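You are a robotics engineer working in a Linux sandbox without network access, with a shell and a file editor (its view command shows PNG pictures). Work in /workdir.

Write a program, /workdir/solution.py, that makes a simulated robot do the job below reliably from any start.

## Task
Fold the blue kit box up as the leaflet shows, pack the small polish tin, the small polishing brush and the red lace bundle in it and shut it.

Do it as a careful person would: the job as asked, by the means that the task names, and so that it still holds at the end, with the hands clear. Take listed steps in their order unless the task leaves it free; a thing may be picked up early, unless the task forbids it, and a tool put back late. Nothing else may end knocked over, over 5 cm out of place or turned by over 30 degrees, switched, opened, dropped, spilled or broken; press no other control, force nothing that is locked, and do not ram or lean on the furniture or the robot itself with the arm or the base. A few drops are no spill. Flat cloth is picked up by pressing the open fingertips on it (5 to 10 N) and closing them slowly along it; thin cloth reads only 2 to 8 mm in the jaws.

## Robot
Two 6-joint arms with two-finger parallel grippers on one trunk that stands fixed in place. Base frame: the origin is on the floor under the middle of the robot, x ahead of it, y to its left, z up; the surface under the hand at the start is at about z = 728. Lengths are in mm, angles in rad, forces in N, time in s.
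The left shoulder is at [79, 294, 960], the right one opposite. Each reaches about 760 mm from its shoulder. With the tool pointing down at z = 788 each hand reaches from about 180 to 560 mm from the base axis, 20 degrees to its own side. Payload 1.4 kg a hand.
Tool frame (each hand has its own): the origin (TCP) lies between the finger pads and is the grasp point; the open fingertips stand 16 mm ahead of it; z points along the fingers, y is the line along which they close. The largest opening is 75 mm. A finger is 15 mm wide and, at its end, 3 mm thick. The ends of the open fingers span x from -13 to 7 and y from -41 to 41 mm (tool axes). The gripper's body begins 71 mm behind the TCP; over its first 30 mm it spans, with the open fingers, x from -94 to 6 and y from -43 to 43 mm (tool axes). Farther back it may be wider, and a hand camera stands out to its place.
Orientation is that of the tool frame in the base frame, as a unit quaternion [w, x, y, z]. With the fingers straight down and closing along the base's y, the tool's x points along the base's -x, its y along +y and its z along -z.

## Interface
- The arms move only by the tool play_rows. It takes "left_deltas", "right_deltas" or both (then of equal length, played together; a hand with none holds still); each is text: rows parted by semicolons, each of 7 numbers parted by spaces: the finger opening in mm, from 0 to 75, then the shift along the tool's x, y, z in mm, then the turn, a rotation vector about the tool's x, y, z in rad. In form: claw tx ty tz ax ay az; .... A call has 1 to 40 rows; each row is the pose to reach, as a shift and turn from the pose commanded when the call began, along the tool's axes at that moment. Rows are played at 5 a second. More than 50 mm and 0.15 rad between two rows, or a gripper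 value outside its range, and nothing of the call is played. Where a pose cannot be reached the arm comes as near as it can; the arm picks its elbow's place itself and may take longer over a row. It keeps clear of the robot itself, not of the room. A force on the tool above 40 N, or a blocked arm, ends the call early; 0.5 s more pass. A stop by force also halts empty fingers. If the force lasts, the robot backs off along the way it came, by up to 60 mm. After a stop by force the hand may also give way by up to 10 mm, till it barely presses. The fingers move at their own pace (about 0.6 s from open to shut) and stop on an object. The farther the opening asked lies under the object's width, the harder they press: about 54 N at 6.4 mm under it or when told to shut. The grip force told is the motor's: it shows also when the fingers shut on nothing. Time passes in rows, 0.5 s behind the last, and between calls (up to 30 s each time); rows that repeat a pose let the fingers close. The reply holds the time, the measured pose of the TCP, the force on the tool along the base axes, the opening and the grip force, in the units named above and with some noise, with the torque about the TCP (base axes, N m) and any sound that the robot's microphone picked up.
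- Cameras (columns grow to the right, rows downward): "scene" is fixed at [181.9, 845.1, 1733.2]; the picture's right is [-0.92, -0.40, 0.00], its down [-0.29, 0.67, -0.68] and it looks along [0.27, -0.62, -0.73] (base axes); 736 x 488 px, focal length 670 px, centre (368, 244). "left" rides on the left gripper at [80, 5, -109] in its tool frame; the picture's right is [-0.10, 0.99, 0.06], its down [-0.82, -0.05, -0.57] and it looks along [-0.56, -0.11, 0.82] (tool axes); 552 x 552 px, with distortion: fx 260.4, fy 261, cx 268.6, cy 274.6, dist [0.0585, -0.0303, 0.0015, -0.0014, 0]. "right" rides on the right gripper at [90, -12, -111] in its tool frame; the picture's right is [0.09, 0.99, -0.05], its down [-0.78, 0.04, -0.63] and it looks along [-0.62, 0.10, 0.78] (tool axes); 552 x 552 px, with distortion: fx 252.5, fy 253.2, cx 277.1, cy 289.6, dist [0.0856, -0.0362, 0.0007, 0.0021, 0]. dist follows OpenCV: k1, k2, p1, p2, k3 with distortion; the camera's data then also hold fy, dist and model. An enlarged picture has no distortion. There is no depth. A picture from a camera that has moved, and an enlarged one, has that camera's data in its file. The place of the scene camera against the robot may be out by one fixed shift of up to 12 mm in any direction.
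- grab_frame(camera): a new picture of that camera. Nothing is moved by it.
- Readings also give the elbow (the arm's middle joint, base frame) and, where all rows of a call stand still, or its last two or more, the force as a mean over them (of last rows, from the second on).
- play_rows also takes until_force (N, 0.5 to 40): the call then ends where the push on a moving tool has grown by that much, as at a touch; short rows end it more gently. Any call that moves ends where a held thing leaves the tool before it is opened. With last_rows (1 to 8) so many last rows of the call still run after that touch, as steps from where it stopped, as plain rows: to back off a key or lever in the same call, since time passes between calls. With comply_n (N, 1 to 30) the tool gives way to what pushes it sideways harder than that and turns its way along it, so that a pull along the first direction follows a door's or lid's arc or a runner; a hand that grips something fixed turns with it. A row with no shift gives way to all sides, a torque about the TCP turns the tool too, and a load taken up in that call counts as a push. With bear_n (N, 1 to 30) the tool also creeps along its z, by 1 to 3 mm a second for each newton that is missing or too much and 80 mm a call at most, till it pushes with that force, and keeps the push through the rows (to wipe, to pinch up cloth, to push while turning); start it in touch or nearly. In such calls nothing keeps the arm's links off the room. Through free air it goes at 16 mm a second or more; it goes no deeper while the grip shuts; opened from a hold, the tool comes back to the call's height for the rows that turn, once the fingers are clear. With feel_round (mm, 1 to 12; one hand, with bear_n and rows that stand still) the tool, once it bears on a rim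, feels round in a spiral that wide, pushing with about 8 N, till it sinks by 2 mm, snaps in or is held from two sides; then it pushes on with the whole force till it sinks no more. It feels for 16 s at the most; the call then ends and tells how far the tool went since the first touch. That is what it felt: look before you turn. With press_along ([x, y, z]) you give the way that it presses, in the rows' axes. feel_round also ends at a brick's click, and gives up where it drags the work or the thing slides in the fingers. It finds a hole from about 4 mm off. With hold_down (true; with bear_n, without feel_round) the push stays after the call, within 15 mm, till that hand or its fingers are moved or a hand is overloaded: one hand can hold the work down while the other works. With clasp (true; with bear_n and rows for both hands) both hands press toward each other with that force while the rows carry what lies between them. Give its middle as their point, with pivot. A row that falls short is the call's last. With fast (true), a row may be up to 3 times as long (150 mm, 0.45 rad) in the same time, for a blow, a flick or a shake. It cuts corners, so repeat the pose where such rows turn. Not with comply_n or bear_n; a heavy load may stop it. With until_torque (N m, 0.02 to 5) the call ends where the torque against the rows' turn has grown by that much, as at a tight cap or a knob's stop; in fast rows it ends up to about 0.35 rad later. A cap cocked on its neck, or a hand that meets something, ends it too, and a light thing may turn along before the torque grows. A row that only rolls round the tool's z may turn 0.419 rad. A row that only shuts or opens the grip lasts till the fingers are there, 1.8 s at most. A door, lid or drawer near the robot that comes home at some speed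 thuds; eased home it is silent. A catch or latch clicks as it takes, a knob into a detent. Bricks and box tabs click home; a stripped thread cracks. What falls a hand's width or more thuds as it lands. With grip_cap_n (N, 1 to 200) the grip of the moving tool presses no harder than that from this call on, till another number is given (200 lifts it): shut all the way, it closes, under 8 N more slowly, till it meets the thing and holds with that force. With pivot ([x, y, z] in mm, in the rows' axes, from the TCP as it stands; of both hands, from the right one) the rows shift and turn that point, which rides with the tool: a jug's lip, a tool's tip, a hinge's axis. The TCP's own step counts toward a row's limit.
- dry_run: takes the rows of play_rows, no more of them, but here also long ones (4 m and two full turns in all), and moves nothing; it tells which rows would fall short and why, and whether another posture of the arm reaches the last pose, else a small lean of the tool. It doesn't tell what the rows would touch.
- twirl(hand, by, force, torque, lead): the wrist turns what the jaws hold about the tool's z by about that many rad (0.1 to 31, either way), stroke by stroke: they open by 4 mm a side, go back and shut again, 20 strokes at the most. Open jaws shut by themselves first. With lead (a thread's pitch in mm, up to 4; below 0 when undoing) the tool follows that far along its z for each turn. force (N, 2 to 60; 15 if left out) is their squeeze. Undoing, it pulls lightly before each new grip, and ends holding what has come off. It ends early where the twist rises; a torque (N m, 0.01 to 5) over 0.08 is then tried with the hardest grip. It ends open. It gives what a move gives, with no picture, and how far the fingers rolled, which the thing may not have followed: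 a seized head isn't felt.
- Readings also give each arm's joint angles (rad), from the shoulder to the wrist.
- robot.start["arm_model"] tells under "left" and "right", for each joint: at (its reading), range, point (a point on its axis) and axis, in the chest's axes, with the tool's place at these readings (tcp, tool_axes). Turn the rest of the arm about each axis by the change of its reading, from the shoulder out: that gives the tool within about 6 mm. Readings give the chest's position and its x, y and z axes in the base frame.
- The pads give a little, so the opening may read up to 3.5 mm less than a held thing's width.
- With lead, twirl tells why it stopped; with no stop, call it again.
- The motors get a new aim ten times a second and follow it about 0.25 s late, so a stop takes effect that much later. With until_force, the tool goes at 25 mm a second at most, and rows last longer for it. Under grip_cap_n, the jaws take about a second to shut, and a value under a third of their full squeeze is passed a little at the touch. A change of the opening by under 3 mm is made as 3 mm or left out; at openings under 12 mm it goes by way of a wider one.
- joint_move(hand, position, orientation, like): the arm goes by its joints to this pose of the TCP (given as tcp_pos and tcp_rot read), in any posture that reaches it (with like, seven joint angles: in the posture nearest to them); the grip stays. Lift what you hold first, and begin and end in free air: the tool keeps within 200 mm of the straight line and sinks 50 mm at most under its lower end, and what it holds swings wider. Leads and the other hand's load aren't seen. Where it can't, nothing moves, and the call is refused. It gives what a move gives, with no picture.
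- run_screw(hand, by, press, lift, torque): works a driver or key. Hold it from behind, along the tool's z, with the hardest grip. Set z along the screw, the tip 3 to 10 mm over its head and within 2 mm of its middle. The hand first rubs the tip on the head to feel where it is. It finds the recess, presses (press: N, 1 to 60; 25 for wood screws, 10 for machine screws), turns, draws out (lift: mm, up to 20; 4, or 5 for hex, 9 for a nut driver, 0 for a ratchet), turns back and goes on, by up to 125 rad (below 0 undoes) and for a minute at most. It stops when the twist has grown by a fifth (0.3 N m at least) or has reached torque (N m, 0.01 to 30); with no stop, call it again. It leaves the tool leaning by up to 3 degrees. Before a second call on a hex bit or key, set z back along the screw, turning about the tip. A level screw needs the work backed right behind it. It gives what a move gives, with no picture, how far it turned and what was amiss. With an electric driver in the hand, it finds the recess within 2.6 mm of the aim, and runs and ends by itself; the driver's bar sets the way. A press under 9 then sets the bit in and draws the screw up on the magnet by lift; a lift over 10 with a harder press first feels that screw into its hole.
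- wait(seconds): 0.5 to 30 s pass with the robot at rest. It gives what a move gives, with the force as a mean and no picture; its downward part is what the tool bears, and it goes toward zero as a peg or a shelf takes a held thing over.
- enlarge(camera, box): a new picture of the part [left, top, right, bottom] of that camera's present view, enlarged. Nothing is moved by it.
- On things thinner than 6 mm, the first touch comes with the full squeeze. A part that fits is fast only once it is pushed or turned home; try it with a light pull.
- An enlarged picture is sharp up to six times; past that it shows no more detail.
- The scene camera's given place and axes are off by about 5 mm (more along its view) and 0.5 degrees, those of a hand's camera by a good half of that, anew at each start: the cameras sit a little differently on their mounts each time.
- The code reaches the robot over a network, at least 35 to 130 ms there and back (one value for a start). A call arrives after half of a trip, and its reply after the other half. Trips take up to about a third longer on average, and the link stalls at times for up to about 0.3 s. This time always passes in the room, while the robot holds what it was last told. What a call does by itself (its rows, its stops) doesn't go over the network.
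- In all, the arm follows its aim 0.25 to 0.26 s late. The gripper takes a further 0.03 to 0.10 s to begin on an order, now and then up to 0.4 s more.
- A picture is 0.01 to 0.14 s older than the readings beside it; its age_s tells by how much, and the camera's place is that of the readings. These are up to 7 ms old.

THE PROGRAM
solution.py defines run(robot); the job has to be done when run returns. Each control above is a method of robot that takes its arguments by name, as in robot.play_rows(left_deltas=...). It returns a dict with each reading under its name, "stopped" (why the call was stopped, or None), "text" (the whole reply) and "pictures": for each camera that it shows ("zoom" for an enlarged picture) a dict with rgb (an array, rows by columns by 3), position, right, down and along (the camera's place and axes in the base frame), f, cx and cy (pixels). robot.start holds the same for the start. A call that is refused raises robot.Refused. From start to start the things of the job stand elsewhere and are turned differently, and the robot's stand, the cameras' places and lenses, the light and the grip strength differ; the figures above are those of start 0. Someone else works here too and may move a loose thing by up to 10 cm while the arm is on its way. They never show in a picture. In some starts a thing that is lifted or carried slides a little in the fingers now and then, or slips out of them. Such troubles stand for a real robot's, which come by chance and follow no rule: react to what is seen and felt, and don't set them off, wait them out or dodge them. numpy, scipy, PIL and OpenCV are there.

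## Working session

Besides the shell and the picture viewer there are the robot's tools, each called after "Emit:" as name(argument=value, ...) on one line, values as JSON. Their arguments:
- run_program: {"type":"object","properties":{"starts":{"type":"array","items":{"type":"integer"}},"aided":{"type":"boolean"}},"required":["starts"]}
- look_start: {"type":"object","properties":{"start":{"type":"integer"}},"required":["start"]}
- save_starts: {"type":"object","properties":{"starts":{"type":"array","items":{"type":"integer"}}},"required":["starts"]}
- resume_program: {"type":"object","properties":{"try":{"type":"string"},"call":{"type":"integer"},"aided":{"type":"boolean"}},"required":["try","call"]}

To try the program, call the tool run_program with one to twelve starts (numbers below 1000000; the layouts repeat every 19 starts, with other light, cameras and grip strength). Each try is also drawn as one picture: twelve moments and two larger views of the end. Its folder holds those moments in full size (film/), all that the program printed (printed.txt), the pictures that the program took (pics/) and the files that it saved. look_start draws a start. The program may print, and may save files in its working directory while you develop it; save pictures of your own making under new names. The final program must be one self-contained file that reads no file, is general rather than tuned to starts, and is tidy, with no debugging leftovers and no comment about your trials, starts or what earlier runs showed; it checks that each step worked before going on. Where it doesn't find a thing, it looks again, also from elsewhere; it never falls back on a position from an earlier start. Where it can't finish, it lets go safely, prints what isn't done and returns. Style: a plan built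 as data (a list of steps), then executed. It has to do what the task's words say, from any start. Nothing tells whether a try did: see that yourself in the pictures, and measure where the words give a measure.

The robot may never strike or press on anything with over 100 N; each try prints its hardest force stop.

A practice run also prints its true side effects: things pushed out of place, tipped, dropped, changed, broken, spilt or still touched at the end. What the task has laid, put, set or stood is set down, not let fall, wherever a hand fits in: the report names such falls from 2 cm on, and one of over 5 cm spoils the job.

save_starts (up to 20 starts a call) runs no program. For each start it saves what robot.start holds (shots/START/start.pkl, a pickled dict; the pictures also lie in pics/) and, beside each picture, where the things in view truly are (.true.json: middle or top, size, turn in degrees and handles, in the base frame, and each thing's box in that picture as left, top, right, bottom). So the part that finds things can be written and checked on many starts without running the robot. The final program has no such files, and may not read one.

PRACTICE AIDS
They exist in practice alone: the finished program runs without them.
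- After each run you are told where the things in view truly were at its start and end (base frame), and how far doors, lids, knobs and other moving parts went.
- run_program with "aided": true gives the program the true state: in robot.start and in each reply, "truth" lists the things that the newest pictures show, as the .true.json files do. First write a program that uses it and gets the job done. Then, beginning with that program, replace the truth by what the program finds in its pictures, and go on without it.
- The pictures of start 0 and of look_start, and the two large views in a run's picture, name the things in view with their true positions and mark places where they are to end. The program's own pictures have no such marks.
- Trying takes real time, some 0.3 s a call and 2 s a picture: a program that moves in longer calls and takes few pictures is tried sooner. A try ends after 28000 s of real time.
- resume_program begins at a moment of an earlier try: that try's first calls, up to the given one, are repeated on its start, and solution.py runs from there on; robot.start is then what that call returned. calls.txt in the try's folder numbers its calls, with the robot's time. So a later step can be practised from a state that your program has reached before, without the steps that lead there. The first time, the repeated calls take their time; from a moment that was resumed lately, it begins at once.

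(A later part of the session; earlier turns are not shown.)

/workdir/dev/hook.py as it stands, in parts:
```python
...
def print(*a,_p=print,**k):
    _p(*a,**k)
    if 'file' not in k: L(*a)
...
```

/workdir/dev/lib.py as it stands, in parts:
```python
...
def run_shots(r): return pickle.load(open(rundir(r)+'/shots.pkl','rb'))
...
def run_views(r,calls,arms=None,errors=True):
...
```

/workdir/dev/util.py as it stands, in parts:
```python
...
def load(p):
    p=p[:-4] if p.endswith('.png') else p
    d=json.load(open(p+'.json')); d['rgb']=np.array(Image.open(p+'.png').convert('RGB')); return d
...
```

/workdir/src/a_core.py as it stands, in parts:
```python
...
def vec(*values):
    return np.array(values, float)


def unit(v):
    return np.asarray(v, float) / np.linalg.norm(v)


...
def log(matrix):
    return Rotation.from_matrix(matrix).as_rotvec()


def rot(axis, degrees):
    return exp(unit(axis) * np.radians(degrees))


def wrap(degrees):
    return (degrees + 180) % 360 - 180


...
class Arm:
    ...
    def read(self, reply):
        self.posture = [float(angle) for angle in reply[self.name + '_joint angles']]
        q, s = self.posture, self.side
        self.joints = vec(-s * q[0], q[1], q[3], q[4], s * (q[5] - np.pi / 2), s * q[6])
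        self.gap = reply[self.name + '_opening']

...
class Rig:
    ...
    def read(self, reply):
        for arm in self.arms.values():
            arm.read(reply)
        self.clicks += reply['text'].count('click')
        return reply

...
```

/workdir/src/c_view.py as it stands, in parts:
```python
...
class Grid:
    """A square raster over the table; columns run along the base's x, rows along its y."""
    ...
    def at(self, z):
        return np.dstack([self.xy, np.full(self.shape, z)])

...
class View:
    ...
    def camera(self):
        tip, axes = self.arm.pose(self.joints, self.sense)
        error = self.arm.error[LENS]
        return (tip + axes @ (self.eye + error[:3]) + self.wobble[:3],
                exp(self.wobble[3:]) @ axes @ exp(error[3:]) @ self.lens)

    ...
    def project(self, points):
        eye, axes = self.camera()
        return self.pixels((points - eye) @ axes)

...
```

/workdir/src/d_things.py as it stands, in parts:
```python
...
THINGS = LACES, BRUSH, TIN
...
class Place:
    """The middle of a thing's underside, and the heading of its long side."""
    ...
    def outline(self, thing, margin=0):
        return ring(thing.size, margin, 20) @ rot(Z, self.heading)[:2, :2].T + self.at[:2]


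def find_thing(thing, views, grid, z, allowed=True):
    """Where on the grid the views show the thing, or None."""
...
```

Emit:
run_program(starts=[219,214,220,224], aided=true)

```text
start 219: the program ran to its end; ended at 1263 s after 547 calls; force stops 0; side effects: none; picture: runs/076_start219/film.png
truly, at the start (base frame, mm): blue kit box middle [398.0, -42.0, 724.0], turned -87.0 degrees; small polish tin middle [404.0, 163.0, 732.0], turned 103.0 degrees; blue kit box inside top [399.0, -42.0, 725.0], turned -87.0 degrees; small polishing brush middle [288.0, 236.0, 733.0], turned -15.0 degrees; red lace bundle middle [400.0, -222.0, 731.0], turned -138.0 degrees; blue kit box right front ear middle [311.0, -165.0, 724.0], turned to -0.0 degrees (shut 90.0, open 0.0); blue kit box front wall middle [308.0, -46.0, 724.0], turned to -0.0 degrees (shut 90.0, open 0.0); blue kit box wall top middle [283.0, -47.0, 724.0], turned to -0.0 degrees (shut 90.0, open 0.0); blue kit box inner wall middle [257.0, -48.0, 724.0], turned to 0.0 degrees (shut 90.0, open 0.0); blue kit box right side middle [403.0, -161.0, 724.0], turned to 0.0 degrees (shut 90.0, open 0.0); blue kit box left front ear middle [301.0, 73.0, 724.0], turned to -0.0 degrees (shut 90.0, open 0.0); blue kit box left side middle [392.0, 77.0, 724.0], turned to 0.0 degrees (shut 90.0, open 0.0); blue kit box right back ear middle [491.0, -157.0, 724.0], turned to 0.0 degrees (shut 90.0, open 0.0); blue kit box back wall middle [487.0, -38.0, 724.0], turned to -0.0 degrees (shut 90.0, open 0.0); blue kit box left back ear middle [481.0, 80.0, 724.0], turned to 0.0 degrees (shut 90.0, open 0.0); blue kit box right lid wing middle [578.0, -143.0, 724.0], turned to 0.0 degrees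 (shut 90.0, open 0.0)
truly, at the end (base frame, mm): blue kit box middle [386.0, 12.0, 724.0], turned -89.0 degrees; red lace bundle middle [389.0, -42.0, 734.0], turned 180.0 degrees; shaped foam pad middle [404.0, -389.0, 727.0], turned 13.0 degrees; small white sole middle [420.0, -491.0, 727.0], turned 4.0 degrees; blue kit box left side middle [385.0, 108.0, 747.0], turned to 89.4 degrees (shut 90.0, open 0.0); blue kit box left lid wing middle [389.0, 101.0, 754.0], turned to 99.4 degrees (shut 90.0, open 0.0); blue kit box right side middle [387.0, -85.0, 747.0], turned to 89.9 degrees (shut 90.0, open 0.0); blue kit box right lid wing middle [391.0, -78.0, 754.0], turned to 98.9 degrees (shut 90.0, open 0.0); red lock pin middle [293.0, -579.0, 731.0], turned -44.0 degrees; blue kit box wall top middle [323.0, 11.0, 769.0], turned to 88.0 degrees (shut 90.0, open 0.0); blue kit box lid flap middle [331.0, 11.0, 754.0], turned to 87.8 degrees (shut 90.0, open 0.0); blue kit box lid middle [393.0, 12.0, 771.0], turned to 91.4 degrees (shut 90.0, open 0.0); blue kit box front wall middle [319.0, 11.0, 747.0], turned to 89.3 degrees (shut 90.0, open 0.0); blue kit box back wall middle [454.0, 12.0, 747.0], turned to 87.1 degrees (shut 90.0, open 0.0)
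truly, parts that move: blue kit box right front ear turns from 90 (shut) to 0 (open) degrees: -0 at the start, -27.9 to 150.7 on the way, 89.6 at the end; blue kit box front wall turns from 90 (shut) to 0 (open) degrees: -0 at the start, -0 to 90.7 on the way, 89.3 at the end; blue kit box wall top turns from 90 (shut) to 0 (open) degrees: -0 at the start, -0 to 97.9 on the way, 88 at the end; blue kit box inner wall turns from 90 (shut) to 0 (open) degrees: 0 at the start, 0 to 109 on the way, 91 at the end; blue kit box right side turns from 90 (shut) to 0 (open) degrees: 0 at the start, 0 to 146.4 on the way, 89.9 at the end; blue kit box left front ear turns from 90 (shut) to 0 (open) degrees: -0 at the start, -23.9 to 152.7 on the way, 89.6 at the end; blue kit box left side turns from 90 (shut) to 0 (open) degrees: 0 at the start, 0 to 144.6 on the way, 89.4 at the end; blue kit box right back ear turns from 90 (shut) to 0 (open) degrees: 0 at the start, -27.9 to 155.5 on the way, 89.4 at the end
fold the right side up: the right front ear stands at 87 degrees
The box is folded, packed and shut.

start 214: the program ran to its end; ended at 1207 s after 524 calls; force stops 0; side effects: none; picture: runs/076_start214/film.png
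truly, at the start (base frame, mm): blue kit box middle [482.0, 106.0, 730.0], turned -16.0 degrees; small polish tin middle [364.0, 406.0, 738.0], turned -130.0 degrees; blue kit box inside top [483.0, 108.0, 731.0], turned -16.0 degrees; small polishing brush middle [459.0, 476.0, 739.0], turned 10.0 degrees; red lace bundle middle [356.0, -141.0, 737.0], turned -4.0 degrees; blue kit box left lid wing middle [425.0, 305.0, 730.0], turned to 0.0 degrees (shut 90.0, open 0.0); blue kit box left back ear middle [391.0, 224.0, 730.0], turned to 0.0 degrees (shut 90.0, open 0.0); blue kit box left front ear middle [343.0, 50.0, 730.0], turned to -0.0 degrees (shut 90.0, open 0.0); blue kit box left side middle [367.0, 138.0, 730.0], turned to 0.0 degrees (shut 90.0, open 0.0); blue kit box inner wall middle [444.0, -29.0, 730.0], turned to 0.0 degrees (shut 90.0, open 0.0); blue kit box wall top middle [451.0, -4.0, 730.0], turned to -0.0 degrees (shut 90.0, open 0.0); blue kit box lid middle [529.0, 273.0, 730.0], turned to -0.0 degrees (shut 90.0, open 0.0); blue kit box front wall middle [458.0, 20.0, 730.0], turned to -0.0 degrees (shut 90.0, open 0.0); blue kit box lid flap middle [550.0, 350.0, 730.0], turned to 0.0 degrees (shut 90.0, open 0.0); blue kit box back wall middle [506.0, 192.0, 730.0], turned to -0.0 degrees (shut 90.0, open 0.0); shaped foam pad middle [473.0, -217.0, 733.0], turned 21.0 degrees
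truly, at the end (base frame, mm): blue kit box middle [387.0, 16.0, 730.0], turned -88.0 degrees; blue kit box inside top [389.0, 16.0, 731.0], turned -88.0 degrees; red lock pin middle [392.0, -337.0, 737.0], turned -120.0 degrees; shaped foam pad middle [473.0, -217.0, 733.0], turned 21.0 degrees; blue kit box left side middle [384.0, 113.0, 752.0], turned to 89.6 degrees (shut 90.0, open 0.0); blue kit box left lid wing middle [389.0, 107.0, 756.0], turned to 95.2 degrees (shut 90.0, open 0.0); blue kit box left front ear middle [321.0, 82.0, 752.0], turned to 89.6 degrees (shut 90.0, open 0.0); small white sole middle [555.0, -327.0, 733.0], turned 29.0 degrees; blue kit box right side middle [390.0, -81.0, 752.0], turned to 89.8 degrees (shut 90.0, open 0.0); blue kit box right lid wing middle [395.0, -76.0, 756.0], turned to 90.9 degrees (shut 90.0, open 0.0); cross beam middle [390.0, -585.0, 744.0], turned -71.0 degrees; blue kit box right front ear middle [326.0, -54.0, 752.0], turned to 89.6 degrees (shut 90.0, open 0.0); blue kit box wall top middle [323.0, 14.0, 775.0], turned to 88.8 degrees (shut 90.0, open 0.0); blue kit box lid middle [394.0, 16.0, 773.0], turned to 94.2 degrees (shut 90.0, open 0.0); blue kit box front wall middle [320.0, 14.0, 752.0], turned to 89.3 degrees (shut 90.0, open 0.0); blue kit box lid flap middle [332.0, 14.0, 753.0], turned to 85.4 degrees (shut 90.0, open 0.0)
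truly, parts that move: blue kit box left lid wing turns from 90 (shut) to 0 (open) degrees: 0 at the start, 0 to 165.1 on the way, 95.2 at the end; blue kit box left back ear turns from 90 (shut) to 0 (open) degrees: 0 at the start, -28 to 155.3 on the way, 89.4 at the end; blue kit box left front ear turns from 90 (shut) to 0 (open) degrees: -0 at the start, -28 to 152.2 on the way, 89.6 at the end; blue kit box left side turns from 90 (shut) to 0 (open) degrees: 0 at the start, 0 to 146.7 on the way, 89.6 at the end; blue kit box inner wall turns from 90 (shut) to 0 (open) degrees: 0 at the start, 0 to 108 on the way, 90.3 at the end; blue kit box wall top turns from 90 (shut) to 0 (open) degrees: -0 at the start, -0 to 98.5 on the way, 88.8 at the end; blue kit box lid turns from 90 (shut) to 0 (open) degrees: -0 at the start, -1.9 to 94.2 on the way, 94.2 at the end; blue kit box front wall turns from 90 (shut) to 0 (open) degrees: -0 at the start, -0 to 90.8 on the way, 89.3 at the end
roll the front wall over and lock it: a move was cut short (right hand out of reach, approached as far as the arm can: row 1 (row 1: the arm can't take that pose from this posture; short by 0.0 mm and 0.052 rad))
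The box is folded, packed and shut.

start 220: the program ran to its end; ended at 1261 s after 543 calls; force stops 0; side effects: none; picture: runs/076_start220/film.png
truly, at the start (base frame, mm): blue kit box middle [467.0, 95.0, 728.0], turned -155.0 degrees; small polish tin middle [406.0, 353.0, 736.0], turned 175.0 degrees; blue kit box inside top [467.0, 94.0, 729.0], turned -155.0 degrees; small polishing brush middle [320.0, 318.0, 737.0], turned -171.0 degrees; red lace bundle middle [369.0, -274.0, 735.0], turned -166.0 degrees; blue kit box inner wall middle [406.0, 222.0, 728.0], turned to 0.0 degrees (shut 90.0, open 0.0); blue kit box wall top middle [417.0, 199.0, 728.0], turned to -0.0 degrees (shut 90.0, open 0.0); blue kit box right front ear middle [320.0, 127.0, 728.0], turned to -0.0 degrees (shut 90.0, open 0.0); blue kit box front wall middle [428.0, 176.0, 728.0], turned to -0.0 degrees (shut 90.0, open 0.0); blue kit box right side middle [359.0, 44.0, 728.0], turned to 0.0 degrees (shut 90.0, open 0.0); blue kit box right back ear middle [397.0, -36.0, 728.0], turned to 0.0 degrees (shut 90.0, open 0.0); blue kit box right lid wing middle [444.0, -111.0, 728.0], turned to 0.0 degrees (shut 90.0, open 0.0); blue kit box left front ear middle [535.0, 229.0, 728.0], turned to -0.0 degrees (shut 90.0, open 0.0); blue kit box back wall middle [505.0, 14.0, 728.0], turned to -0.0 degrees (shut 90.0, open 0.0); blue kit box left side middle [574.0, 146.0, 728.0], turned to 0.0 degrees (shut 90.0, open 0.0); blue kit box lid middle [541.0, -61.0, 728.0], turned to -0.0 degrees (shut 90.0, open 0.0)
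truly, at the end (base frame, mm): blue kit box middle [384.0, -1.0, 728.0], turned -89.0 degrees; blue kit box inside top [386.0, -1.0, 729.0], turned -89.0 degrees; shaped foam pad middle [491.0, -307.0, 731.0], turned 33.0 degrees; red lock pin middle [372.0, -528.0, 735.0], turned -42.0 degrees; small white sole middle [504.0, -432.0, 731.0], turned 7.0 degrees; blue kit box right side middle [385.0, -98.0, 751.0], turned to 89.6 degrees (shut 90.0, open 0.0); blue kit box right lid wing middle [390.0, -92.0, 754.0], turned to 94.0 degrees (shut 90.0, open 0.0); blue kit box left side middle [383.0, 95.0, 751.0], turned to 89.6 degrees (shut 90.0, open 0.0); blue kit box right front ear middle [322.0, -70.0, 751.0], turned to 89.6 degrees (shut 90.0, open 0.0); blue kit box left lid wing middle [388.0, 89.0, 754.0], turned to 95.9 degrees (shut 90.0, open 0.0); blue kit box left front ear middle [320.0, 66.0, 751.0], turned to 89.6 degrees (shut 90.0, open 0.0); blue kit box wall top middle [321.0, -2.0, 773.0], turned to 89.7 degrees (shut 90.0, open 0.0); blue kit box lid middle [391.0, -1.0, 770.0], turned to 95.1 degrees (shut 90.0, open 0.0); blue kit box front wall middle [317.0, -2.0, 751.0], turned to 89.3 degrees (shut 90.0, open 0.0); blue kit box lid flap middle [329.0, -2.0, 749.0], turned to 84.5 degrees (shut 90.0, open 0.0); blue kit box back wall middle [452.0, -1.0, 751.0], turned to 87.4 degrees (shut 90.0, open 0.0)
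truly, parts that move: blue kit box inner wall turns from 90 (shut) to 0 (open) degrees: 0 at the start, 0 to 108.5 on the way, 89.4 at the end; blue kit box wall top turns from 90 (shut) to 0 (open) degrees: -0 at the start, -0 to 98.1 on the way, 89.7 at the end; blue kit box right front ear turns from 90 (shut) to 0 (open) degrees: -0 at the start, -26.9 to 152.7 on the way, 89.6 at the end; blue kit box front wall turns from 90 (shut) to 0 (open) degrees: -0 at the start, -0.1 to 90.7 on the way, 89.3 at the end; blue kit box right side turns from 90 (shut) to 0 (open) degrees: 0 at the start, 0 to 145.7 on the way, 89.6 at the end; blue kit box right back ear turns from 90 (shut) to 0 (open) degrees: 0 at the start, -26.8 to 159.2 on the way, 89.4 at the end; blue kit box right lid wing turns from 90 (shut) to 0 (open) degrees: 0 at the start, 0 to 163.4 on the way, 94 at the end; blue kit box left front ear turns from 90 (shut) to 0 (open) degrees: -0 at the start, -26.7 to 153.1 on the way, 89.6 at the end
roll the front wall over and lock it: a move was cut short (right hand out of reach, approached as far as the arm can: row 1 (row 1: the arm can't take that pose from this posture; short by 0.0 mm and 0.052 rad))
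The box is folded, packed and shut.

start 224: the program ran to its end; ended at 1328 s after 675 calls; force stops 0; side effects: none; picture: runs/076_start224/film.png
truly, at the start (base frame, mm): blue kit box middle [463.0, -5.0, 739.0], turned -92.0 degrees; small polish tin middle [688.0, 190.0, 747.0], turned 60.0 degrees; blue kit box inside top [465.0, -5.0, 741.0], turned -92.0 degrees; small polishing brush middle [452.0, 231.0, 749.0], turned 128.0 degrees; red lace bundle middle [455.0, -267.0, 747.0], turned -139.0 degrees; blue kit box left front ear middle [376.0, 118.0, 739.0], turned to -0.0 degrees (shut 90.0, open 0.0); blue kit box left side middle [468.0, 114.0, 739.0], turned to 0.0 degrees (shut 90.0, open 0.0); blue kit box wall top middle [348.0, 0.0, 739.0], turned to -0.0 degrees (shut 90.0, open 0.0); blue kit box inner wall middle [323.0, 1.0, 739.0], turned to 0.0 degrees (shut 90.0, open 0.0); blue kit box front wall middle [374.0, -1.0, 739.0], turned to -0.0 degrees (shut 90.0, open 0.0); blue kit box right front ear middle [367.0, -120.0, 739.0], turned to -0.0 degrees (shut 90.0, open 0.0); blue kit box left back ear middle [556.0, 111.0, 739.0], turned to 0.0 degrees (shut 90.0, open 0.0); blue kit box right side middle [458.0, -124.0, 739.0], turned to 0.0 degrees (shut 90.0, open 0.0); blue kit box back wall middle [552.0, -8.0, 739.0], turned to -0.0 degrees (shut 90.0, open 0.0); blue kit box left lid wing middle [643.0, 97.0, 739.0], turned to 0.0 degrees (shut 90.0, open 0.0); blue kit box right back ear middle [547.0, -127.0, 739.0], turned to 0.0 degrees (shut 90.0, open 0.0)
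truly, at the end (base frame, mm): blue kit box middle [401.0, 16.0, 739.0], turned -89.0 degrees; small polish tin middle [753.0, 158.0, 747.0], turned 65.0 degrees; blue kit box inside top [403.0, 16.0, 741.0], turned -89.0 degrees; small polishing brush middle [436.0, 268.0, 749.0], turned -175.0 degrees; red lace bundle middle [455.0, -267.0, 747.0], turned -139.0 degrees; blue kit box right side middle [403.0, -81.0, 762.0], turned to 89.7 degrees (shut 90.0, open 0.0); blue kit box left side middle [399.0, 112.0, 762.0], turned to 89.9 degrees (shut 90.0, open 0.0); blue kit box right front ear middle [339.0, -53.0, 762.0], turned to 89.6 degrees (shut 90.0, open 0.0); blue kit box left front ear middle [336.0, 83.0, 762.0], turned to 89.6 degrees (shut 90.0, open 0.0); blue kit box right back ear middle [465.0, -55.0, 762.0], turned to 90.1 degrees (shut 90.0, open 0.0); blue kit box left back ear middle [464.0, 88.0, 762.0], turned to 88.9 degrees (shut 90.0, open 0.0); blue kit box right lid wing middle [540.0, -72.0, 823.0], turned to 95.9 degrees (shut 90.0, open 0.0); blue kit box wall top middle [337.0, 15.0, 784.0], turned to 90.5 degrees (shut 90.0, open 0.0); blue kit box left lid wing middle [538.0, 107.0, 823.0], turned to 100.1 degrees (shut 90.0, open 0.0); blue kit box inner wall middle [341.0, 15.0, 762.0], turned to 88.6 degrees (shut 90.0, open 0.0); blue kit box front wall middle [334.0, 15.0, 762.0], turned to 89.3 degrees (shut 90.0, open 0.0)
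truly, parts that move: blue kit box left front ear turns from 90 (shut) to 0 (open) degrees: -0 at the start, -27.9 to 153.5 on the way, 89.6 at the end; blue kit box left side turns from 90 (shut) to 0 (open) degrees: 0 at the start, 0 to 146.4 on the way, 89.9 at the end; blue kit box wall top turns from 90 (shut) to 0 (open) degrees: -0 at the start, -0 to 98.7 on the way, 90.5 at the end; blue kit box inner wall turns from 90 (shut) to 0 (open) degrees: 0 at the start, 0 to 108.8 on the way, 88.6 at the end; blue kit box front wall turns from 90 (shut) to 0 (open) degrees: -0 at the start, -0 to 90.8 on the way, 89.3 at the end; blue kit box right front ear turns from 90 (shut) to 0 (open) degrees: -0 at the start, -25.7 to 152.4 on the way, 89.6 at the end; blue kit box left back ear turns from 90 (shut) to 0 (open) degrees: 0 at the start, -27.9 to 155 on the way, 88.9 at the end; blue kit box right side turns from 90 (shut) to 0 (open) degrees: 0 at the start, 0 to 145.3 on the way, 89.7 at the end
set the polish tin out of the way: the polish tin is not between the fingers
pack the polish tin: the polish tin is not between the fingers
pack the polish tin: not seen: polish tin
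pack the polish tin: not seen: polish tin
pack the polish tin: not seen: polish tin
pack the polish tin: not seen: polish tin
pack the polish tin: not seen: polish tin
Not done: pack the polish tin; pack the polishing brush; pack the lace bundle; shut the lid; take the hands clear
```

```bash
cd /workdir; cat dev/lg.sh; dev/lg.sh 76.224 0 3 | cut -c1-200; dev/lg.sh 76.224 21 21 | cut -c1-200 | head -50
```

```text
#!/bin/bash
# lg.sh run [from [to]] : summary or detailed log of steps
r=${1%%.*}; n=; [[ $1 == *.* ]] && n=start${1##*.}
f=$(ls -d /workdir/runs/$(printf %03d $r)_*$n | head -1)/log.txt
if [ -z "$2" ]; then echo "== $f"; awk '/^##/{s=$2; next} /fit [0-9]/{ if ($0 ~ /\([+-](1[7-9]|[2-9][0-9])/) print s, $0; next} /fit end/{e=$0; next} /^    [0-9]/{ if ($0 ~ /!!/) {match($0,/!!.*/); print s, $1, $2, substr($0,RSTART)}; next} {print s, $0}' $f | cut -c1-200
else awk -v a=$2 -v b=${3:-$2} '/^##/{s=$2+0} s>=a&&s<=b&&!/fit end/' $f | cut -c1-190; fi
## 0 look over the table t=0 cpu 0
    1 travel  box463,-5,-92.3
    4 travel 
    7 travel 
    10 travel 
    13 travel 
    16 travel 
  find lace bundle 12 (array([ 439., -270.]), 40) ([455.0, -267.0, 747.0], -139.0) [-16.  -3.]
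  find polishing brush 12 (array([443., 228.]), 126) ([452.0, 231.0, 749.0], 128.0) [-9. -3.]
  find polish tin 12 (array([675., 184.]), -8) ([688.0, 190.0, 747.0], 60.0) [-13.  -6.]
  stations [array([404.,  10.]), array([406.,  10.]), array([388.,  10.])] [480.2  -0.3]
## 1 set the lace bundle out of the way t=22 cpu 33
## 2 set the polishing brush out of the way t=22 cpu 33
    19 travel  l(236,-21,66 lag 1,2,1 g75.0) r(327,-131,195 lag 2,-1,0 g0.0)
  find polishing brush 1 (array([442., 228.]), 124) ([452.0, 231.0, 749.0], 128.0) [-10.  -3.]
    21 take_hold  l(236,-20,2 lag 1,1,0 g58.0)
    22 feel_tabl  l(236,-20,-5 lag 1,1,-3 F 0,0,-1 g58.0)
    23 take_hold  l(237,-21,-4 lag 0,1,0 g29.2)
    24 travel  l(269,-39,31 lag 1,1,3 g29.2)
    25 set_down  l(269,-44,15 lag 1,6,3 g29.2)
    26 set_down  l(270,-39,0 lag 0,1,2 g29.2)
    27 set_down  l(270,-40,-1 lag 0,2,3 g45.2)
    28 set_down  l(270,-38,61 lag 0,0,1 g45.2)
## 3 set the polish tin out of the way t=74 cpu 34
    29 travel  l(203,217,67 lag -1,2,0 g75.0) r(327,-131,195 lag 2,-1,0 g0.0)
  find polish tin 1 (array([655., 186.]), -8) ([688.0, 190.0, 747.0], 60.0) [-33.  -4.]
    31 take_hold  l(204,198,4 lag -1,1,-2 g75.0)
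    32 feel_tabl  l(205,196,-3 lag -1,3,-5 F 0,0,-1 g74.8)
    33 take_hold  l(203,197,-1 lag 1,2,-1 g0.0)
set the polish tin out of the way: the polish tin is not between the fingers
    34 let_go  l(203,197,-1 lag 0,0,0 g0.0) r(327,-130,195 lag 1,0,0 g0.0)
    35 let_go  l(203,197,-1 lag 0,0,0 g0.0) r(327,-130,195 lag 1,0,0 g0.0)
    36 let_go  l(206,176,86 lag -1,-2,4 g0.0) r(327,-131,230 lag 1,0,0 g0.0)
    37 let_go  l(206,176,86 lag -1,-2,4 g0.0) r(327,-131,230 lag 1,0,0 g0.0)
    40 travel  l(135,-76,184 lag 0,0,1 g0.0) r(125,-66,186 lag 1,3,0 g0.0)
    43 travel  l(330,-163,197 lag 0,-2,-2 g0.0) r(329,-134,194 lag 0,2,1 g0.0)
    46 travel  l(405,-48,219 lag 1,-1,1 g0.0) r(394,-9,220 lag -1,0,0 g0.0)
    49 travel  l(412,80,223 lag 1,0,2 g0.0) r(386,122,226 lag 0,-1,-1 g0.0)
    52 travel  l(192,91,217 lag 1,1,-2 g0.0) r(165,109,217 lag 1,1,-2 g0.0)
    55 travel  l(189,-19,191 lag -2,1,4 g0.0) r(173,-1,194 lag -1,1,1 g0.0)
  find polish tin 12 (array([687., 182.]), 8) ([699.0, 188.0, 747.0], 54.0) [-12.  -6.]
## end t=1328 calls 675
## 21 pack the polish tin t=891 cpu 134
    383 travel  l(140,101,150 lag 0,-1,0 g0.0) r(139,101,150 lag 1,-1,0 g0.0)
    386 travel  l(135,-15,115 lag 0,0,0 g0.0) r(134,-16,116 lag 1,1,-1 g0.0)
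  fit 388 [401.  16. 738.] -88.9 err [-13.7  -3.7  -4.3] -0.9 fw=89 wt=90(+4) iw=89(+6) bw=40 l=2 f=64 rs=90 rfe=90 rbe=90 rw=96(+5) ls=90 lfe=90 lbe=89 lw=100(-5)
    389 travel  l(168,303,69 lag 0,0,0 g75.0) r(344,-88,198 lag -2,0,-2 g0.0)
  find polish tin 1 (array([672., 188.]), 0) ([699.0, 188.0, 747.0], 54.0) [-27.   0.]
    391 take_hold  l(172,286,4 lag 2,1,-2 g75.0)
    392 feel_tabl  l(172,286,2 lag 2,2,-10 F 0,0,-2 g74.8)
    393 take_hold  l(172,287,4 lag 1,1,-1 g0.0)
pack the polish tin: the polish tin is not between the fingers
    394 let_go  l(171,286,4 lag 1,0,0 g0.0) r(344,-88,201 lag 0,0,-2 g0.0)
    395 let_go  l(171,286,4 lag 1,0,0 g0.0) r(344,-88,201 lag 0,0,-2 g0.0)
    396 let_go  l(178,266,88 lag 3,0,2 g0.0) r(344,-89,235 lag 0,0,-1 g0.0)
    397 let_go  l(178,266,88 lag 3,0,2 g0.0) r(344,-89,235 lag 0,0,-1 g0.0)
    400 travel  l(141,99,150 lag -1,1,0 g0.0) r(140,100,148 lag 0,0,2 g0.0)
    403 travel  l(136,-15,115 lag -1,0,0 g0.0) r(136,-15,115 lag -1,0,0 g0.0)
  fit 405 [401.  16. 738.] -88.9 err [-13.7  -3.5  -4.3] -0.9 fw=89 wt=90(+4) iw=89(+6) bw=40 f=64 rs=90 rfe=90 rbe=90 rw=96(+4) ls=90 lfe=90 lbe=89 lw=100(-5)
    406 travel  l(139,99,149 lag 1,1,1 g0.0) r(138,99,152 lag 2,1,-2 g0.0)
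    409 travel  l(134,-15,115 lag 1,0,0 g0.0) r(135,-16,115 lag 0,1,0 g0.0)
  fit 411 [401.  16. 738.] -88.9 err [-13.8  -3.5  -4.3] -0.9 fw=89 wt=90(+4) iw=89(+6) bw=40 f=64 rs=90 rfe=90 rbe=90 rw=96(+3) ls=90 lfe=90 lbe=89 lw=100(-5)
  find polish tin 4 None ([753.0, 158.0, 747.0], 65.0) None
    412 travel  l(116,-7,187 lag 1,0,-1 g0.0) r(143,-7,188 lag -1,0,-2 g0.0)
    415 travel  l(319,-86,199 lag -1,0,-2 g0.0) r(344,-90,200 lag -2,1,-4 g0.0)
    418 travel  l(387,35,220 lag 0,-1,1 g0.0) r(415,30,220 lag -2,1,1 g0.0)
    421 travel  l(386,164,228 lag 1,1,-1 g0.0) r(412,159,225 lag 1,2,1 g0.0)
    424 travel  l(162,159,217 lag 4,4,0 g0.0) r(190,160,214 lag 3,2,2 g0.0)
    427 travel  l(168,52,195 lag 0,1,1 g0.0) r(195,51,195 lag -3,1,2 g0.0)
  find polish tin 12 None ([753.0, 158.0, 747.0], 65.0) None
    430 travel  l(117,-68,187 lag 0,1,0 g0.0) r(140,-69,187 lag 2,1,0 g0.0)
    433 travel  l(247,14,187 lag 1,0,0 g0.0) r(274,12,185 lag -1,0,2 g0.0)
    436 travel  l(467,-56,196 lag 1,1,0 g0.0) r(493,-60,194 lag -1,0,2 g0.0)
    439 travel  l(486,115,223 lag 1,0,-2 g0.0) r(514,109,222 lag -1,1,-1 g0.0)
    442 travel  l(275,194,209 lag 2,0,2 g0.0) r(302,190,214 lag 1,1,-3 g0.0)
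    445 travel  l(114,134,197 lag 3,-1,-1 g0.0) r(142,131,197 lag 1,2,-1 g0.0)
  find polish tin 12 None ([753.0, 158.0, 747.0], 65.0) None
pack the polish tin: not seen: polish tin
    448 let_go  l(113,134,198 lag 1,0,-1 g0.0) r(142,128,192 lag 0,2,5 g0.0)
    449 let_go  l(113,134,198 lag 1,0,-1 g0.0) r(142,128,192 lag 0,2,5 g0.0)
    450 let_go  l(117,124,228 lag -1,0,3 g0.0) r(144,122,230 lag 0,1,1 g0.0)
    451 let_go  l(169,123,229 lag 0,2,2 g0.0) r(170,121,229 lag 0,2,3 g0.0)
    454 travel  l(139,102,153 lag 1,-2,-3 g0.0) r(138,98,148 lag 2,2,2 g0.0)
    457 travel  l(137,-14,114 lag -2,-1,1 g0.0) r(136,-15,114 lag -1,0,1 g0.0)
  fit 459 [401.  16. 738.] -88.9 err [-13.8  -3.6  -4.3] -0.9 fw=89 wt=90(+4) iw=89(+6) bw=40 f=64 rs=90 rfe=90 rbe=90 rw=96(+3) ls=90 lfe=90 lbe=89 lw=100(-5)
    460 travel  l(140,100,151 lag 0,0,-1 g0.0) r(141,98,150 lag -1,2,0 g0.0)
    463 travel  l(136,-16,114 lag -1,1,1 g0.0) r(136,-15,114 lag -1,0,1 g0.0)
  fit 465 [401.  16. 738.] -88.9 err [-13.7  -3.6  -4.4] -0.9 fw=89 wt=90(+4) iw=89(+6) bw=40 f=64 rs=90 rfe=90 rbe=90 rw=96(+3) ls=90 lfe=90 lbe=89 lw=100(-5)
  find polish tin 4 None ([753.0, 158.0, 747.0], 65.0) None
    466 travel  l(117,-7,187 lag 1,0,-1 g0.0) r(143,-7,188 lag 0,-1,-2 g0.0)
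    469 travel  l(320,-87,198 lag -2,1,-2 g0.0) r(342,-90,198 lag 0,1,-1 g0.0)
    472 travel  l(389,35,221 lag -1,-1,0 g0.0) r(414,30,220 lag -2,1,1 g0.0)
```

```bash
cd /workdir/dev; cat t18.py; cat t33.py; cat lib.py
```

```text
"""t18.py run call... : raw pictures with true thing outlines"""
exec(open('/workdir/dev/lib.py').read())
TN={'polish tin':'small polish tin','polishing brush':'small polishing brush','lace bundle':'red lace bundle'}
r=sys.argv[1]; ims=[]
for n in map(int,sys.argv[2:]):
    arms,(v,)=run_views(r,[n]); im=np.ascontiguousarray(np.array(Image.open(v.file).convert('RGB')))
    for th in THINGS:
        t=v.T.get(TN[th.name])
        if t:
            px=v.project(np.array([t['centre']],float))[0]; cv2.circle(im,tuple(map(int,px)),2,(0,255,0),-1)
    cv2.putText(im,str(n),(5,20),0,.7,(255,255,0),2); ims.append(im)
while len(ims)%3: ims.append(ims[0]*0)
Image.fromarray(np.vstack([np.hstack(ims[i:i+3]) for i in range(0,len(ims),3)])).save('/workdir/pics/s.png')
"""close looks (single views) of logged runs: true score, best false, elevation"""
exec(open('/workdir/dev/lib.py').read())
import re
TN={'polish tin':'small polish tin','polishing brush':'small polishing brush','lace bundle':'red lace bundle'}
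rows=[]
for R in sys.argv[1:]:
  for d in sorted(glob.glob(f'/workdir/runs/{int(R):03d}_*')):
    r=R+'.'+d.split('start')[-1]; Ls=open(d+'/log.txt').read().split('\n')
    for a,b in zip(Ls,Ls[1:]):
        m=re.match(r'  find (\w+ \w+) 1 ',b)
        if not m: continue
        n=int(a.split()[0])+1; th=[t for t in THINGS if t.name==m[1]][0]; arms,(v,)=run_views(r,[n]); t=v.seen.get(TN[th.name])
        if not t: continue
        z=v.box.origin[2]; xy=vec(*t['centre'][:2]); grid=Grid(xy,125,3); H=np.arange(0,180,180 if th.round else 10)
        top=likeness_maps(th,[v],grid,z,H).max(0); dd=np.linalg.norm(grid.xy-xy,axis=-1); e=v.camera()[0]
        rows.append((th.name,top[dd<22].max(),top[dd>30].max(),np.degrees(np.arcsin((e[2]-z)/np.linalg.norm(e-vec(*xy,z)))),r,n))
for x in sorted(rows): print('%s %.2f %.2f el%.0f %s %d'%x,end=' | ')
"""offline: all of src/ in one namespace + helpers"""
import glob,pickle,json,time,sys
for f in sorted(glob.glob('/workdir/src/[a-y]_*.py')): exec(compile(open(f).read(),f,'exec'))
from util import sheet
np.set_printoptions(precision=1,suppress=True,linewidth=200)
STARTS=sorted(int(p.split('/')[-1]) for p in glob.glob('/workdir/shots/*'))
def truth(n):
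    out={}
    for m in [k for k in STARTS if k%19==n%19 and k!=n]+[n]:
        for f in glob.glob(f'/workdir/shots/{m}/pics/*.true.json'):
            T=json.load(open(f)); T=T if isinstance(T,list) else T.get('things',T); out.update({t['name']:t for t in T})
    return out
def start_views(n):
    s=pickle.load(open(f'/workdir/shots/{n}/start.pkl','rb')); arms={h:Arm(h,s) for h in HANDS}
    return arms,[View(s['pictures'][h],arms[h],arms[OTHER[h]]) for h in HANDS]
def draw(box,v,gain=1.0):
    im=np.clip(v.rgb*gain*(.6+.4*v.free[...,None])+(1-v.free[...,None])*[25,0,0],0,255).astype(np.uint8)
    p,o,*_=box.edges(v); px=v.project(p); met=v.find_edges(px,o,2)[1]
    for q,m in zip(np.rint(px).astype(int),met): im[q[1],q[0]]=(0,255,0) if m else (255,0,0)
    return im
def start_fit(n):
    arms,views=start_views(n)
    box=match_silhouette(Box((420,0,728),0),views,300,range(0,360,6))[0]
    S={v:match_silhouette(box,[v],60,range(-12,13,3)) for v in views}
    good={v:s[0] for v,s in S.items() if s[1]>9000}
    fit=Fit(box,list(good),[300,300,8,60]+[.01]*14,{a:np.diag(ERROR_SPREAD**2) for a in arms.values()})
    fit.pull_to(good); fit.follow_edges((16,12,8,5,3,3)); return arms,views,box
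def true_in(box,n,name):
    T=truth(n); b=T['blue kit box']; t=T[name]; d=box.yaw-b['yaw']
    return box.origin+rot(Z,d)@(vec(*t['centre'])-b['centre'])*[1,1,0]+Z*t['size'][2],t['yaw']+d
NAMES={'tin':'small polish tin','brush':'small polishing brush','laces':'red lace bundle'}
def survey(n,run='051'):
    s=pickle.load(open(f'/workdir/shots/{n}/start.pkl','rb')); arms={h:Arm(h,s) for h in HANDS}; views=[]
    for h,pic,st in pickle.load(open(f'/workdir/runs/{run}_start{n}/survey.pkl','rb')):
        for k,a in arms.items(): a.joints,a.sense,a.gap=st[k]
        views.append(View(pic,arms[h],arms[OTHER[h]]))
    box=match_silhouette(Box((420,0,728),0),views,300,range(0,360,6))[0]
    S={v:match_silhouette(box,[v],60,range(-12,13,3)) for v in views}
    good={v:s[0] for v,s in S.items() if s[1]>9000}
    fit=Fit(box,list(good),[300,300,8,60]+[.01]*14,{a:np.diag(ERROR_SPREAD**2) for a in arms.values()})
    fit.pull_to(good); fit.follow_edges((16,12,8,5,3,3)); return arms,views,box
SURV=(97,100,106,113,117,129,130)
from PIL import Image
import io,zlib
def rundir(r):
    r,_,n=str(r).partition('.'); return glob.glob(f'/workdir/runs/{int(r):03d}_*'+(f'start{n}' if n else ''))[0]
def run_shots(r): return pickle.load(open(rundir(r)+'/shots.pkl','rb'))
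S0=pickle.load(open('/workdir/shots/0/start.pkl','rb'))
def run_views(r,calls,arms=None,errors=True):
    S=run_shots(r); arms=arms or {h:Arm(h,S0) for h in HANDS}; out=[]; F=sorted(glob.glob(rundir(r)+'/pics/*.png'),key=lambda f:int(f.split('/')[-1].split('_')[0]))
    for n in calls:
        h,pic,st,T,seen,k,box=S[n]
        for g,a in arms.items():
            a.joints,a.sense,a.gap,e=st[g]
            if errors: a.error=e
        f=[f for f in F if f.endswith(h+'.png') and np.abs(vec(*json.load(open(f[:-4]+'.json'))['position'])-pic['position']).max()<.051]
        f=min(f,key=lambda f:abs(int(f.split('/')[-1].split('_')[0])-n))
        v=View(dict(pic,rgb=np.array(Image.open(f).convert('RGB'))),arms[h],arms[OTHER[h]]); v.T,v.seen,v.box,v.n,v.file=T,seen,box and Box(*box),n,f; out.append(v)
    return arms,out
def step_calls(r,k): return [n for n,s in run_shots(r).items() if s[5]==k]
class U(pickle.Unpickler):
    def persistent_load(s,k): return None if k=='robot' else globals()[k]
def ck(r,k): return U(io.BytesIO(zlib.decompress(open(glob.glob(f'{rundir(r)}/ck{k}_*.pkl')[0],'rb').read()))).load()
from scipy.spatial import ConvexHull
def finger_room(g,angles,zmin=10):
    """box-frame goal (right hand) -> least distance of raised card rims to the fingers"""
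    b=Box((0,0,0),0,{**dict.fromkeys(CREASES,0),**angles}); P=np.concatenate([PANELS[n].rim@R.T+s for n,(R,s) in b.frames().items()]); P=(P[P[:,2]>zmin]-g.tip)@g.axes
    f=[(5,-1,1),(5,4,1),(-6,-1,1),(-6,4,1),(9,-2,-30),(8,14,-40),(6,-4,-80),(6,26,-80),(-60,-2,-68),(-60,24,-68)]
    return min((P@E[:,:3].T+E[:,3]).max(1).min() for s in (1,-1) for E in [ConvexHull([(x,s*(g.gap/2+y),z) for x,y,z in f]).equations])
```

```bash
cd /workdir/dev; python3 t18.py 76.224 30 390 14 425 446 443
```

```text
(no output)
```

View /workdir/pics/s.png

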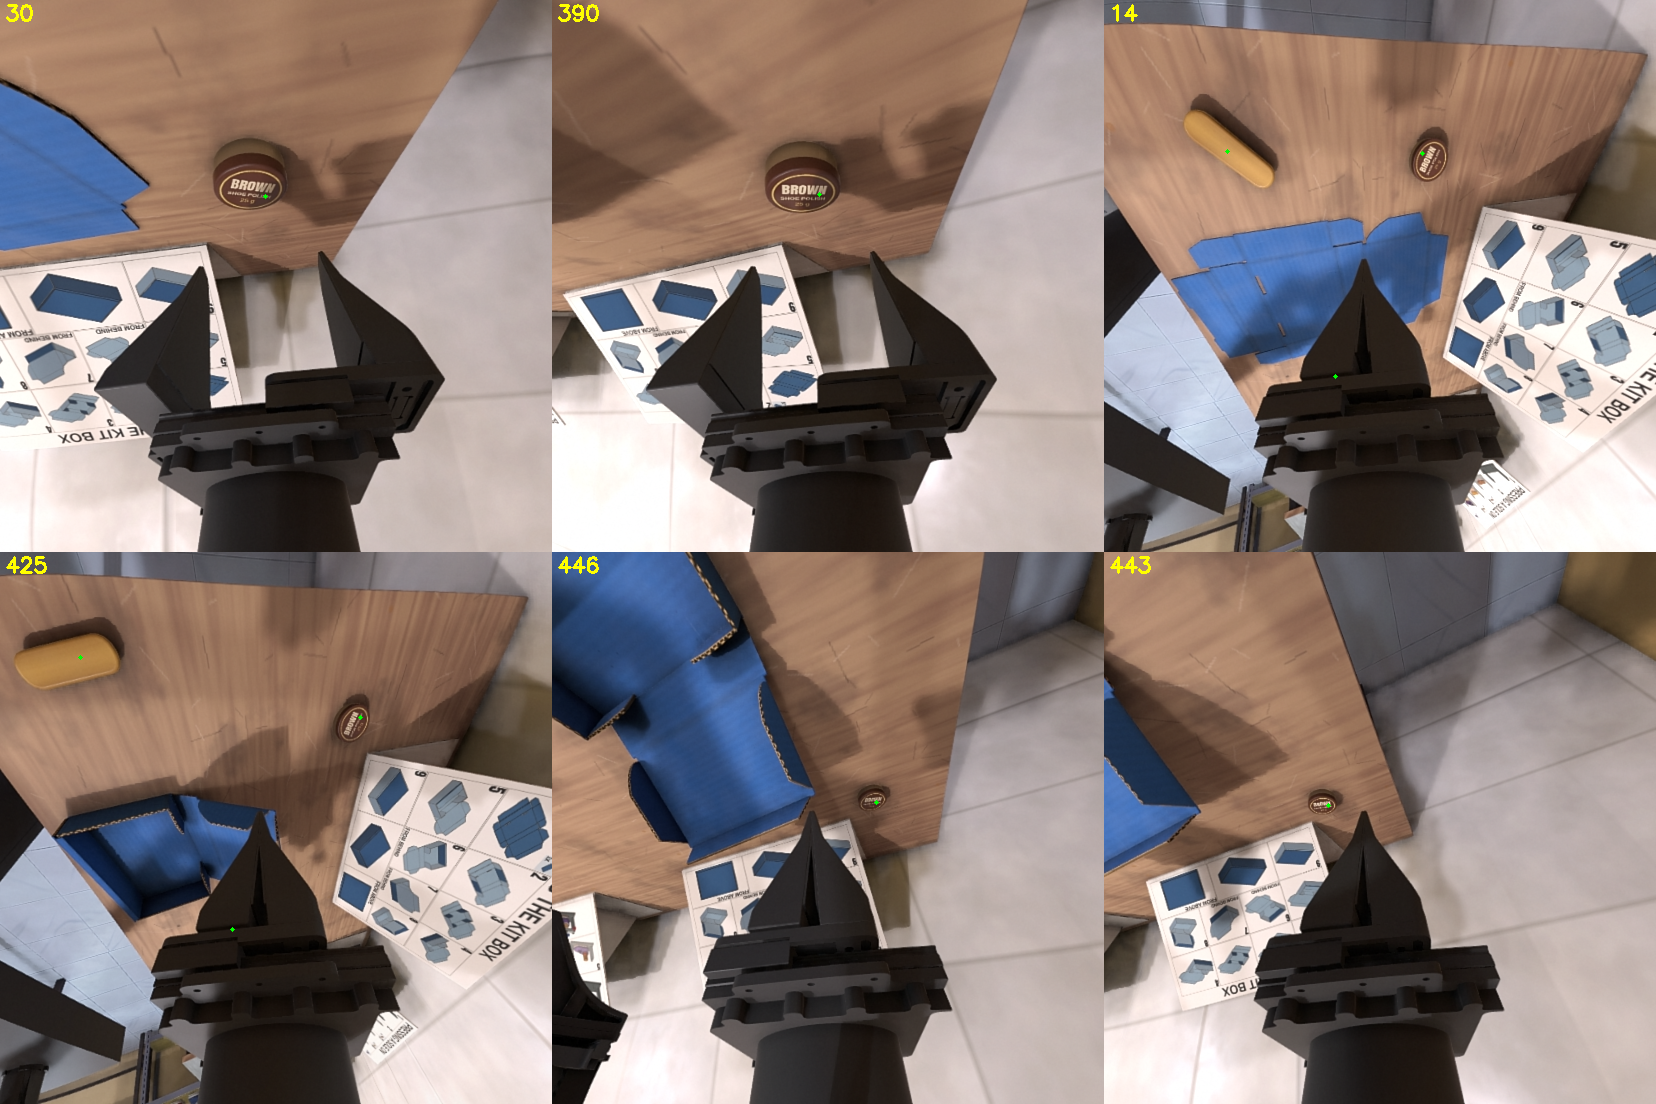

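```bash
cd /workdir/dev; cat > t35.py <<'E'
"""collect close looks -> close.pkl (view, thing name, true xy in believed frame, z, boxed)"""
exec(open('/workdir/dev/lib.py').read())
import re
TN={'polish tin':'small polish tin','polishing brush':'small polishing brush','lace bundle':'red lace bundle'}
rows=[]
for R in sys.argv[1:]:
  for d in sorted(glob.glob(f'/workdir/runs/{int(R):03d}_*')):
    r=R+'.'+d.split('start')[-1]; Ls=open(d+'/log.txt').read().split('\n'); err=None
    for a,b in zip(Ls,Ls[1:]):
        m=re.match(r'  fit \w+ \[(.*?)\] (\S+) err \[(.*?)\] (\S+)',b)
        if m: err=vec(*m[1].split()),vec(*m[3].split()),float(m[4])
        m=re.match(r'  find (\w+ \w+) 1 ',b)
        if not m: continue
        n=int(a.split()[0])+1; arms,(v,)=run_views(r,[n]); t=v.seen.get(TN[m[1]])
        if not t: continue
        xy=(err[0]+err[1]+rot(Z,err[2])@(vec(*t['centre'])-err[0]))[:2]
        rows.append((r,n,m[1],xy,t['yaw']+err[2],v.box.origin[2],run_shots(r)[n][5]))
pickle.dump(rows,open('close.pkl','wb')); print(len(rows))
E
python3 t35.py 68 69 70 71 72 73 74 76
cat > t36.py <<'E'
"""close-look error along/across the view vs elevation"""
exec(open('/workdir/dev/lib.py').read())
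for f in sys.argv[1:]: exec(open(f).read())
out={t.name:[] for t in THINGS}
for r,n,name,xy,yaw,z,k in pickle.load(open('close.pkl','rb')):
    th=[t for t in THINGS if t.name==name][0]; arms,(v,)=run_views(r,[n]); e=v.camera()[0]; u=unit(xy-e[:2]); el=np.degrees(np.arcsin((e[2]-z)/np.linalg.norm(e-vec(*xy,z))))
    p=find_thing(replace(th,least=-9),[v],Grid(xy,36,3),z); d=p.at[:2]-xy
    out[name].append((el,d@u,d@(-u[1],u[0]),0 if th.round else wrap(2*(p.heading-yaw))/2,k>5))
for name,o in out.items():
    print(name,' '.join('%.0f:%+.0f/%+.0f%s'%(x[0],x[1],x[2],'' if x[4] else '*') for x in sorted(o)),'rms',np.sqrt((np.array(o)[:,1:4]**2).mean(0)))
E
time python3 t36.py
```

```text
152
lace bundle 38:-2/-3* 49:+1/-1* 57:+3/+3 58:-2/-1 58:+6/+1 58:+2/-0 59:-1/-2 60:-2/-3* 64:+1/+1 65:+4/-2 65:+2/+1 65:+3/+0 65:+3/+1* 65:+0/+0* 65:+2/+1 66:+1/-1 66:+0/+0 66:+3/+0 66:+0/+0 66:+1/+2 66:+1/-0 66:+1/+1* 66:+2/+1 66:+1/+1* 66:+2/-0 66:+2/+1* 67:+3/-1* 67:+4/-0 67:-1/-2* 67:+1/+0* 67:+2/+1 68:+0/+1* 68:+0/-1* 68:+1/-1* 68:+3/-0 68:+2/-3* 68:+4/-0 72:-1/+1 76:+1/+0* rms [2.2 1.3 1.3]
polishing brush 58:-7/+1* 58:-3/+0 59:-17/-27 60:-0/+4 60:+3/-0 60:-4/+1* 61:-2/-1 64:-1/+2 64:+4/+1 64:-2/+3* 65:-4/+2 65:-1/+3* 65:-2/+4 65:-2/-1* 65:-2/+3 65:+2/+1 65:-1/+2 65:-2/-1* 65:+2/+1 65:+2/+4 65:+0/-2 65:+6/-3 65:-3/+4 65:-3/+3* 65:+1/-1* 65:+1/-1 66:-1/+3 66:+2/+3 66:+1/+0* 66:-2/+3* 66:-2/-1* 66:+2/-0 66:-2/+3* 66:-2/-1* 66:+2/+2 66:-5/+7* 66:+2/+1* 67:+8/-9* 67:+2/+2 67:-2/-1* 67:-1/+4 67:-0/+3* 67:+4/+2* 67:-4/+3* 67:-1/+1 67:+8/+25 67:+1/+2* 67:+3/-2 67:+1/-2* 67:+4/+0* 67:-1/-2 67:+9/+21 67:-1/+2 68:-2/-1 68:+5/+5 68:+5/-7* 68:+4/+1 69:+1/+2* 69:+56/-21 71:+0/+0 73:+5/+2* 74:+1/+2 rms [ 8.   6.6 17.3]
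polish tin 37:-18/-1 37:-20/-3* 37:-5/+2* 37:-8/+1* 39:-14/-2* 40:-5/+4* 40:-3/-1* 40:-11/+1* 43:+2/-0* 43:-4/-1* 44:+0/-3* 51:+2/-2 52:-2/-4* 52:-2/-3* 53:+2/-1* 59:-0/-2* 64:+2/+5 64:+0/-1 64:+2/+0 65:+2/-0 65:+6/-3 65:-0/+1 65:+1/-1 65:+3/+1 65:+2/-0 66:+3/+2 66:+2/+0 66:+1/+1 66:+4/-0 66:+3/+0 66:+5/-1 66:-2/-13 66:+3/-2* 66:+2/-1 66:+4/-0* 66:+6/+3 66:+3/+0 67:-3/+2 67:+5/+1* 67:+9/+12 67:-1/-2* 67:-2/-2* 67:+3/-3* 67:+2/-0 67:+4/+0* 67:+0/-2* 67:+2/+1 67:+1/+1 72:+3/-0 78:-0/+1 79:+2/+1 rms [5.5 3.1 0. ]
real	0m11.588s
user	0m11.577s
sys	0m0.152s
```

```bash
cd /workdir/dev; cat > t37.py <<'E'
"""pictures of the close looks with large errors"""
exec(open('/workdir/dev/lib.py').read())
ims=[]
for r,n,name,xy,yaw,z,k in pickle.load(open('close.pkl','rb')):
    th=[t for t in THINGS if t.name==name][0]; arms,(v,)=run_views(r,[n]); e=v.camera()[0]; el=np.degrees(np.arcsin((e[2]-z)/np.linalg.norm(e-vec(*xy,z))))
    p=find_thing(replace(th,least=-9),[v],Grid(xy,36,3),z); d=p.at[:2]-xy; dh=0 if th.round else wrap(2*(p.heading-yaw))/2
    if (np.linalg.norm(d)>8 or abs(dh)>8) and el>45:
        im=np.ascontiguousarray(np.array(Image.open(v.file).convert('RGB')))
        for pl,c in (p,(255,0,0)),(Place(vec(*xy,z),yaw),(0,255,0)):
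            px=v.project(np.c_[pl.outline(th),np.full(20,z+th.size[2]-3)]); cv2.polylines(im,[np.int32(px)],True,c,1)
        c=np.int32(px.mean(0)); im=cv2.getRectSubPix(im,(260,260),tuple(map(float,c))); cv2.putText(im,f'{r} {n} k{k}',(5,20),0,.6,(255,255,0),2); ims.append(im); print(r,n,name,d,dh)
while len(ims)%5: ims.append(ims[0]*0)
Image.fromarray(np.vstack([np.hstack(ims[i:i+5]) for i in range(0,len(ims),5)])).save('/workdir/pics/s.png')
E
python3 t37.py
```

```text
68.19 30 polishing brush [11.  4.] -0.8000000000000114
68.19 403 polish tin [13. -3.] 0
68.19 424 polish tin [  9. -12.] 0
68.27 401 polishing brush [-42. -42.] 44.900000000000006
68.27 451 polishing brush [-10.  21.] 88.9
68.27 474 polishing brush [ 0. -2.] -8.100000000000023
68.27 520 polishing brush [-15.  21.] 89.9
74.38 30 polishing brush [8. 2.] -1.0
74.40 471 polishing brush [1. 4.] 11.199999999999989
74.40 473 polishing brush [-26. -18.] 9.199999999999989
74.41 20 polishing brush [-3. -8.] 5.300000000000011
```

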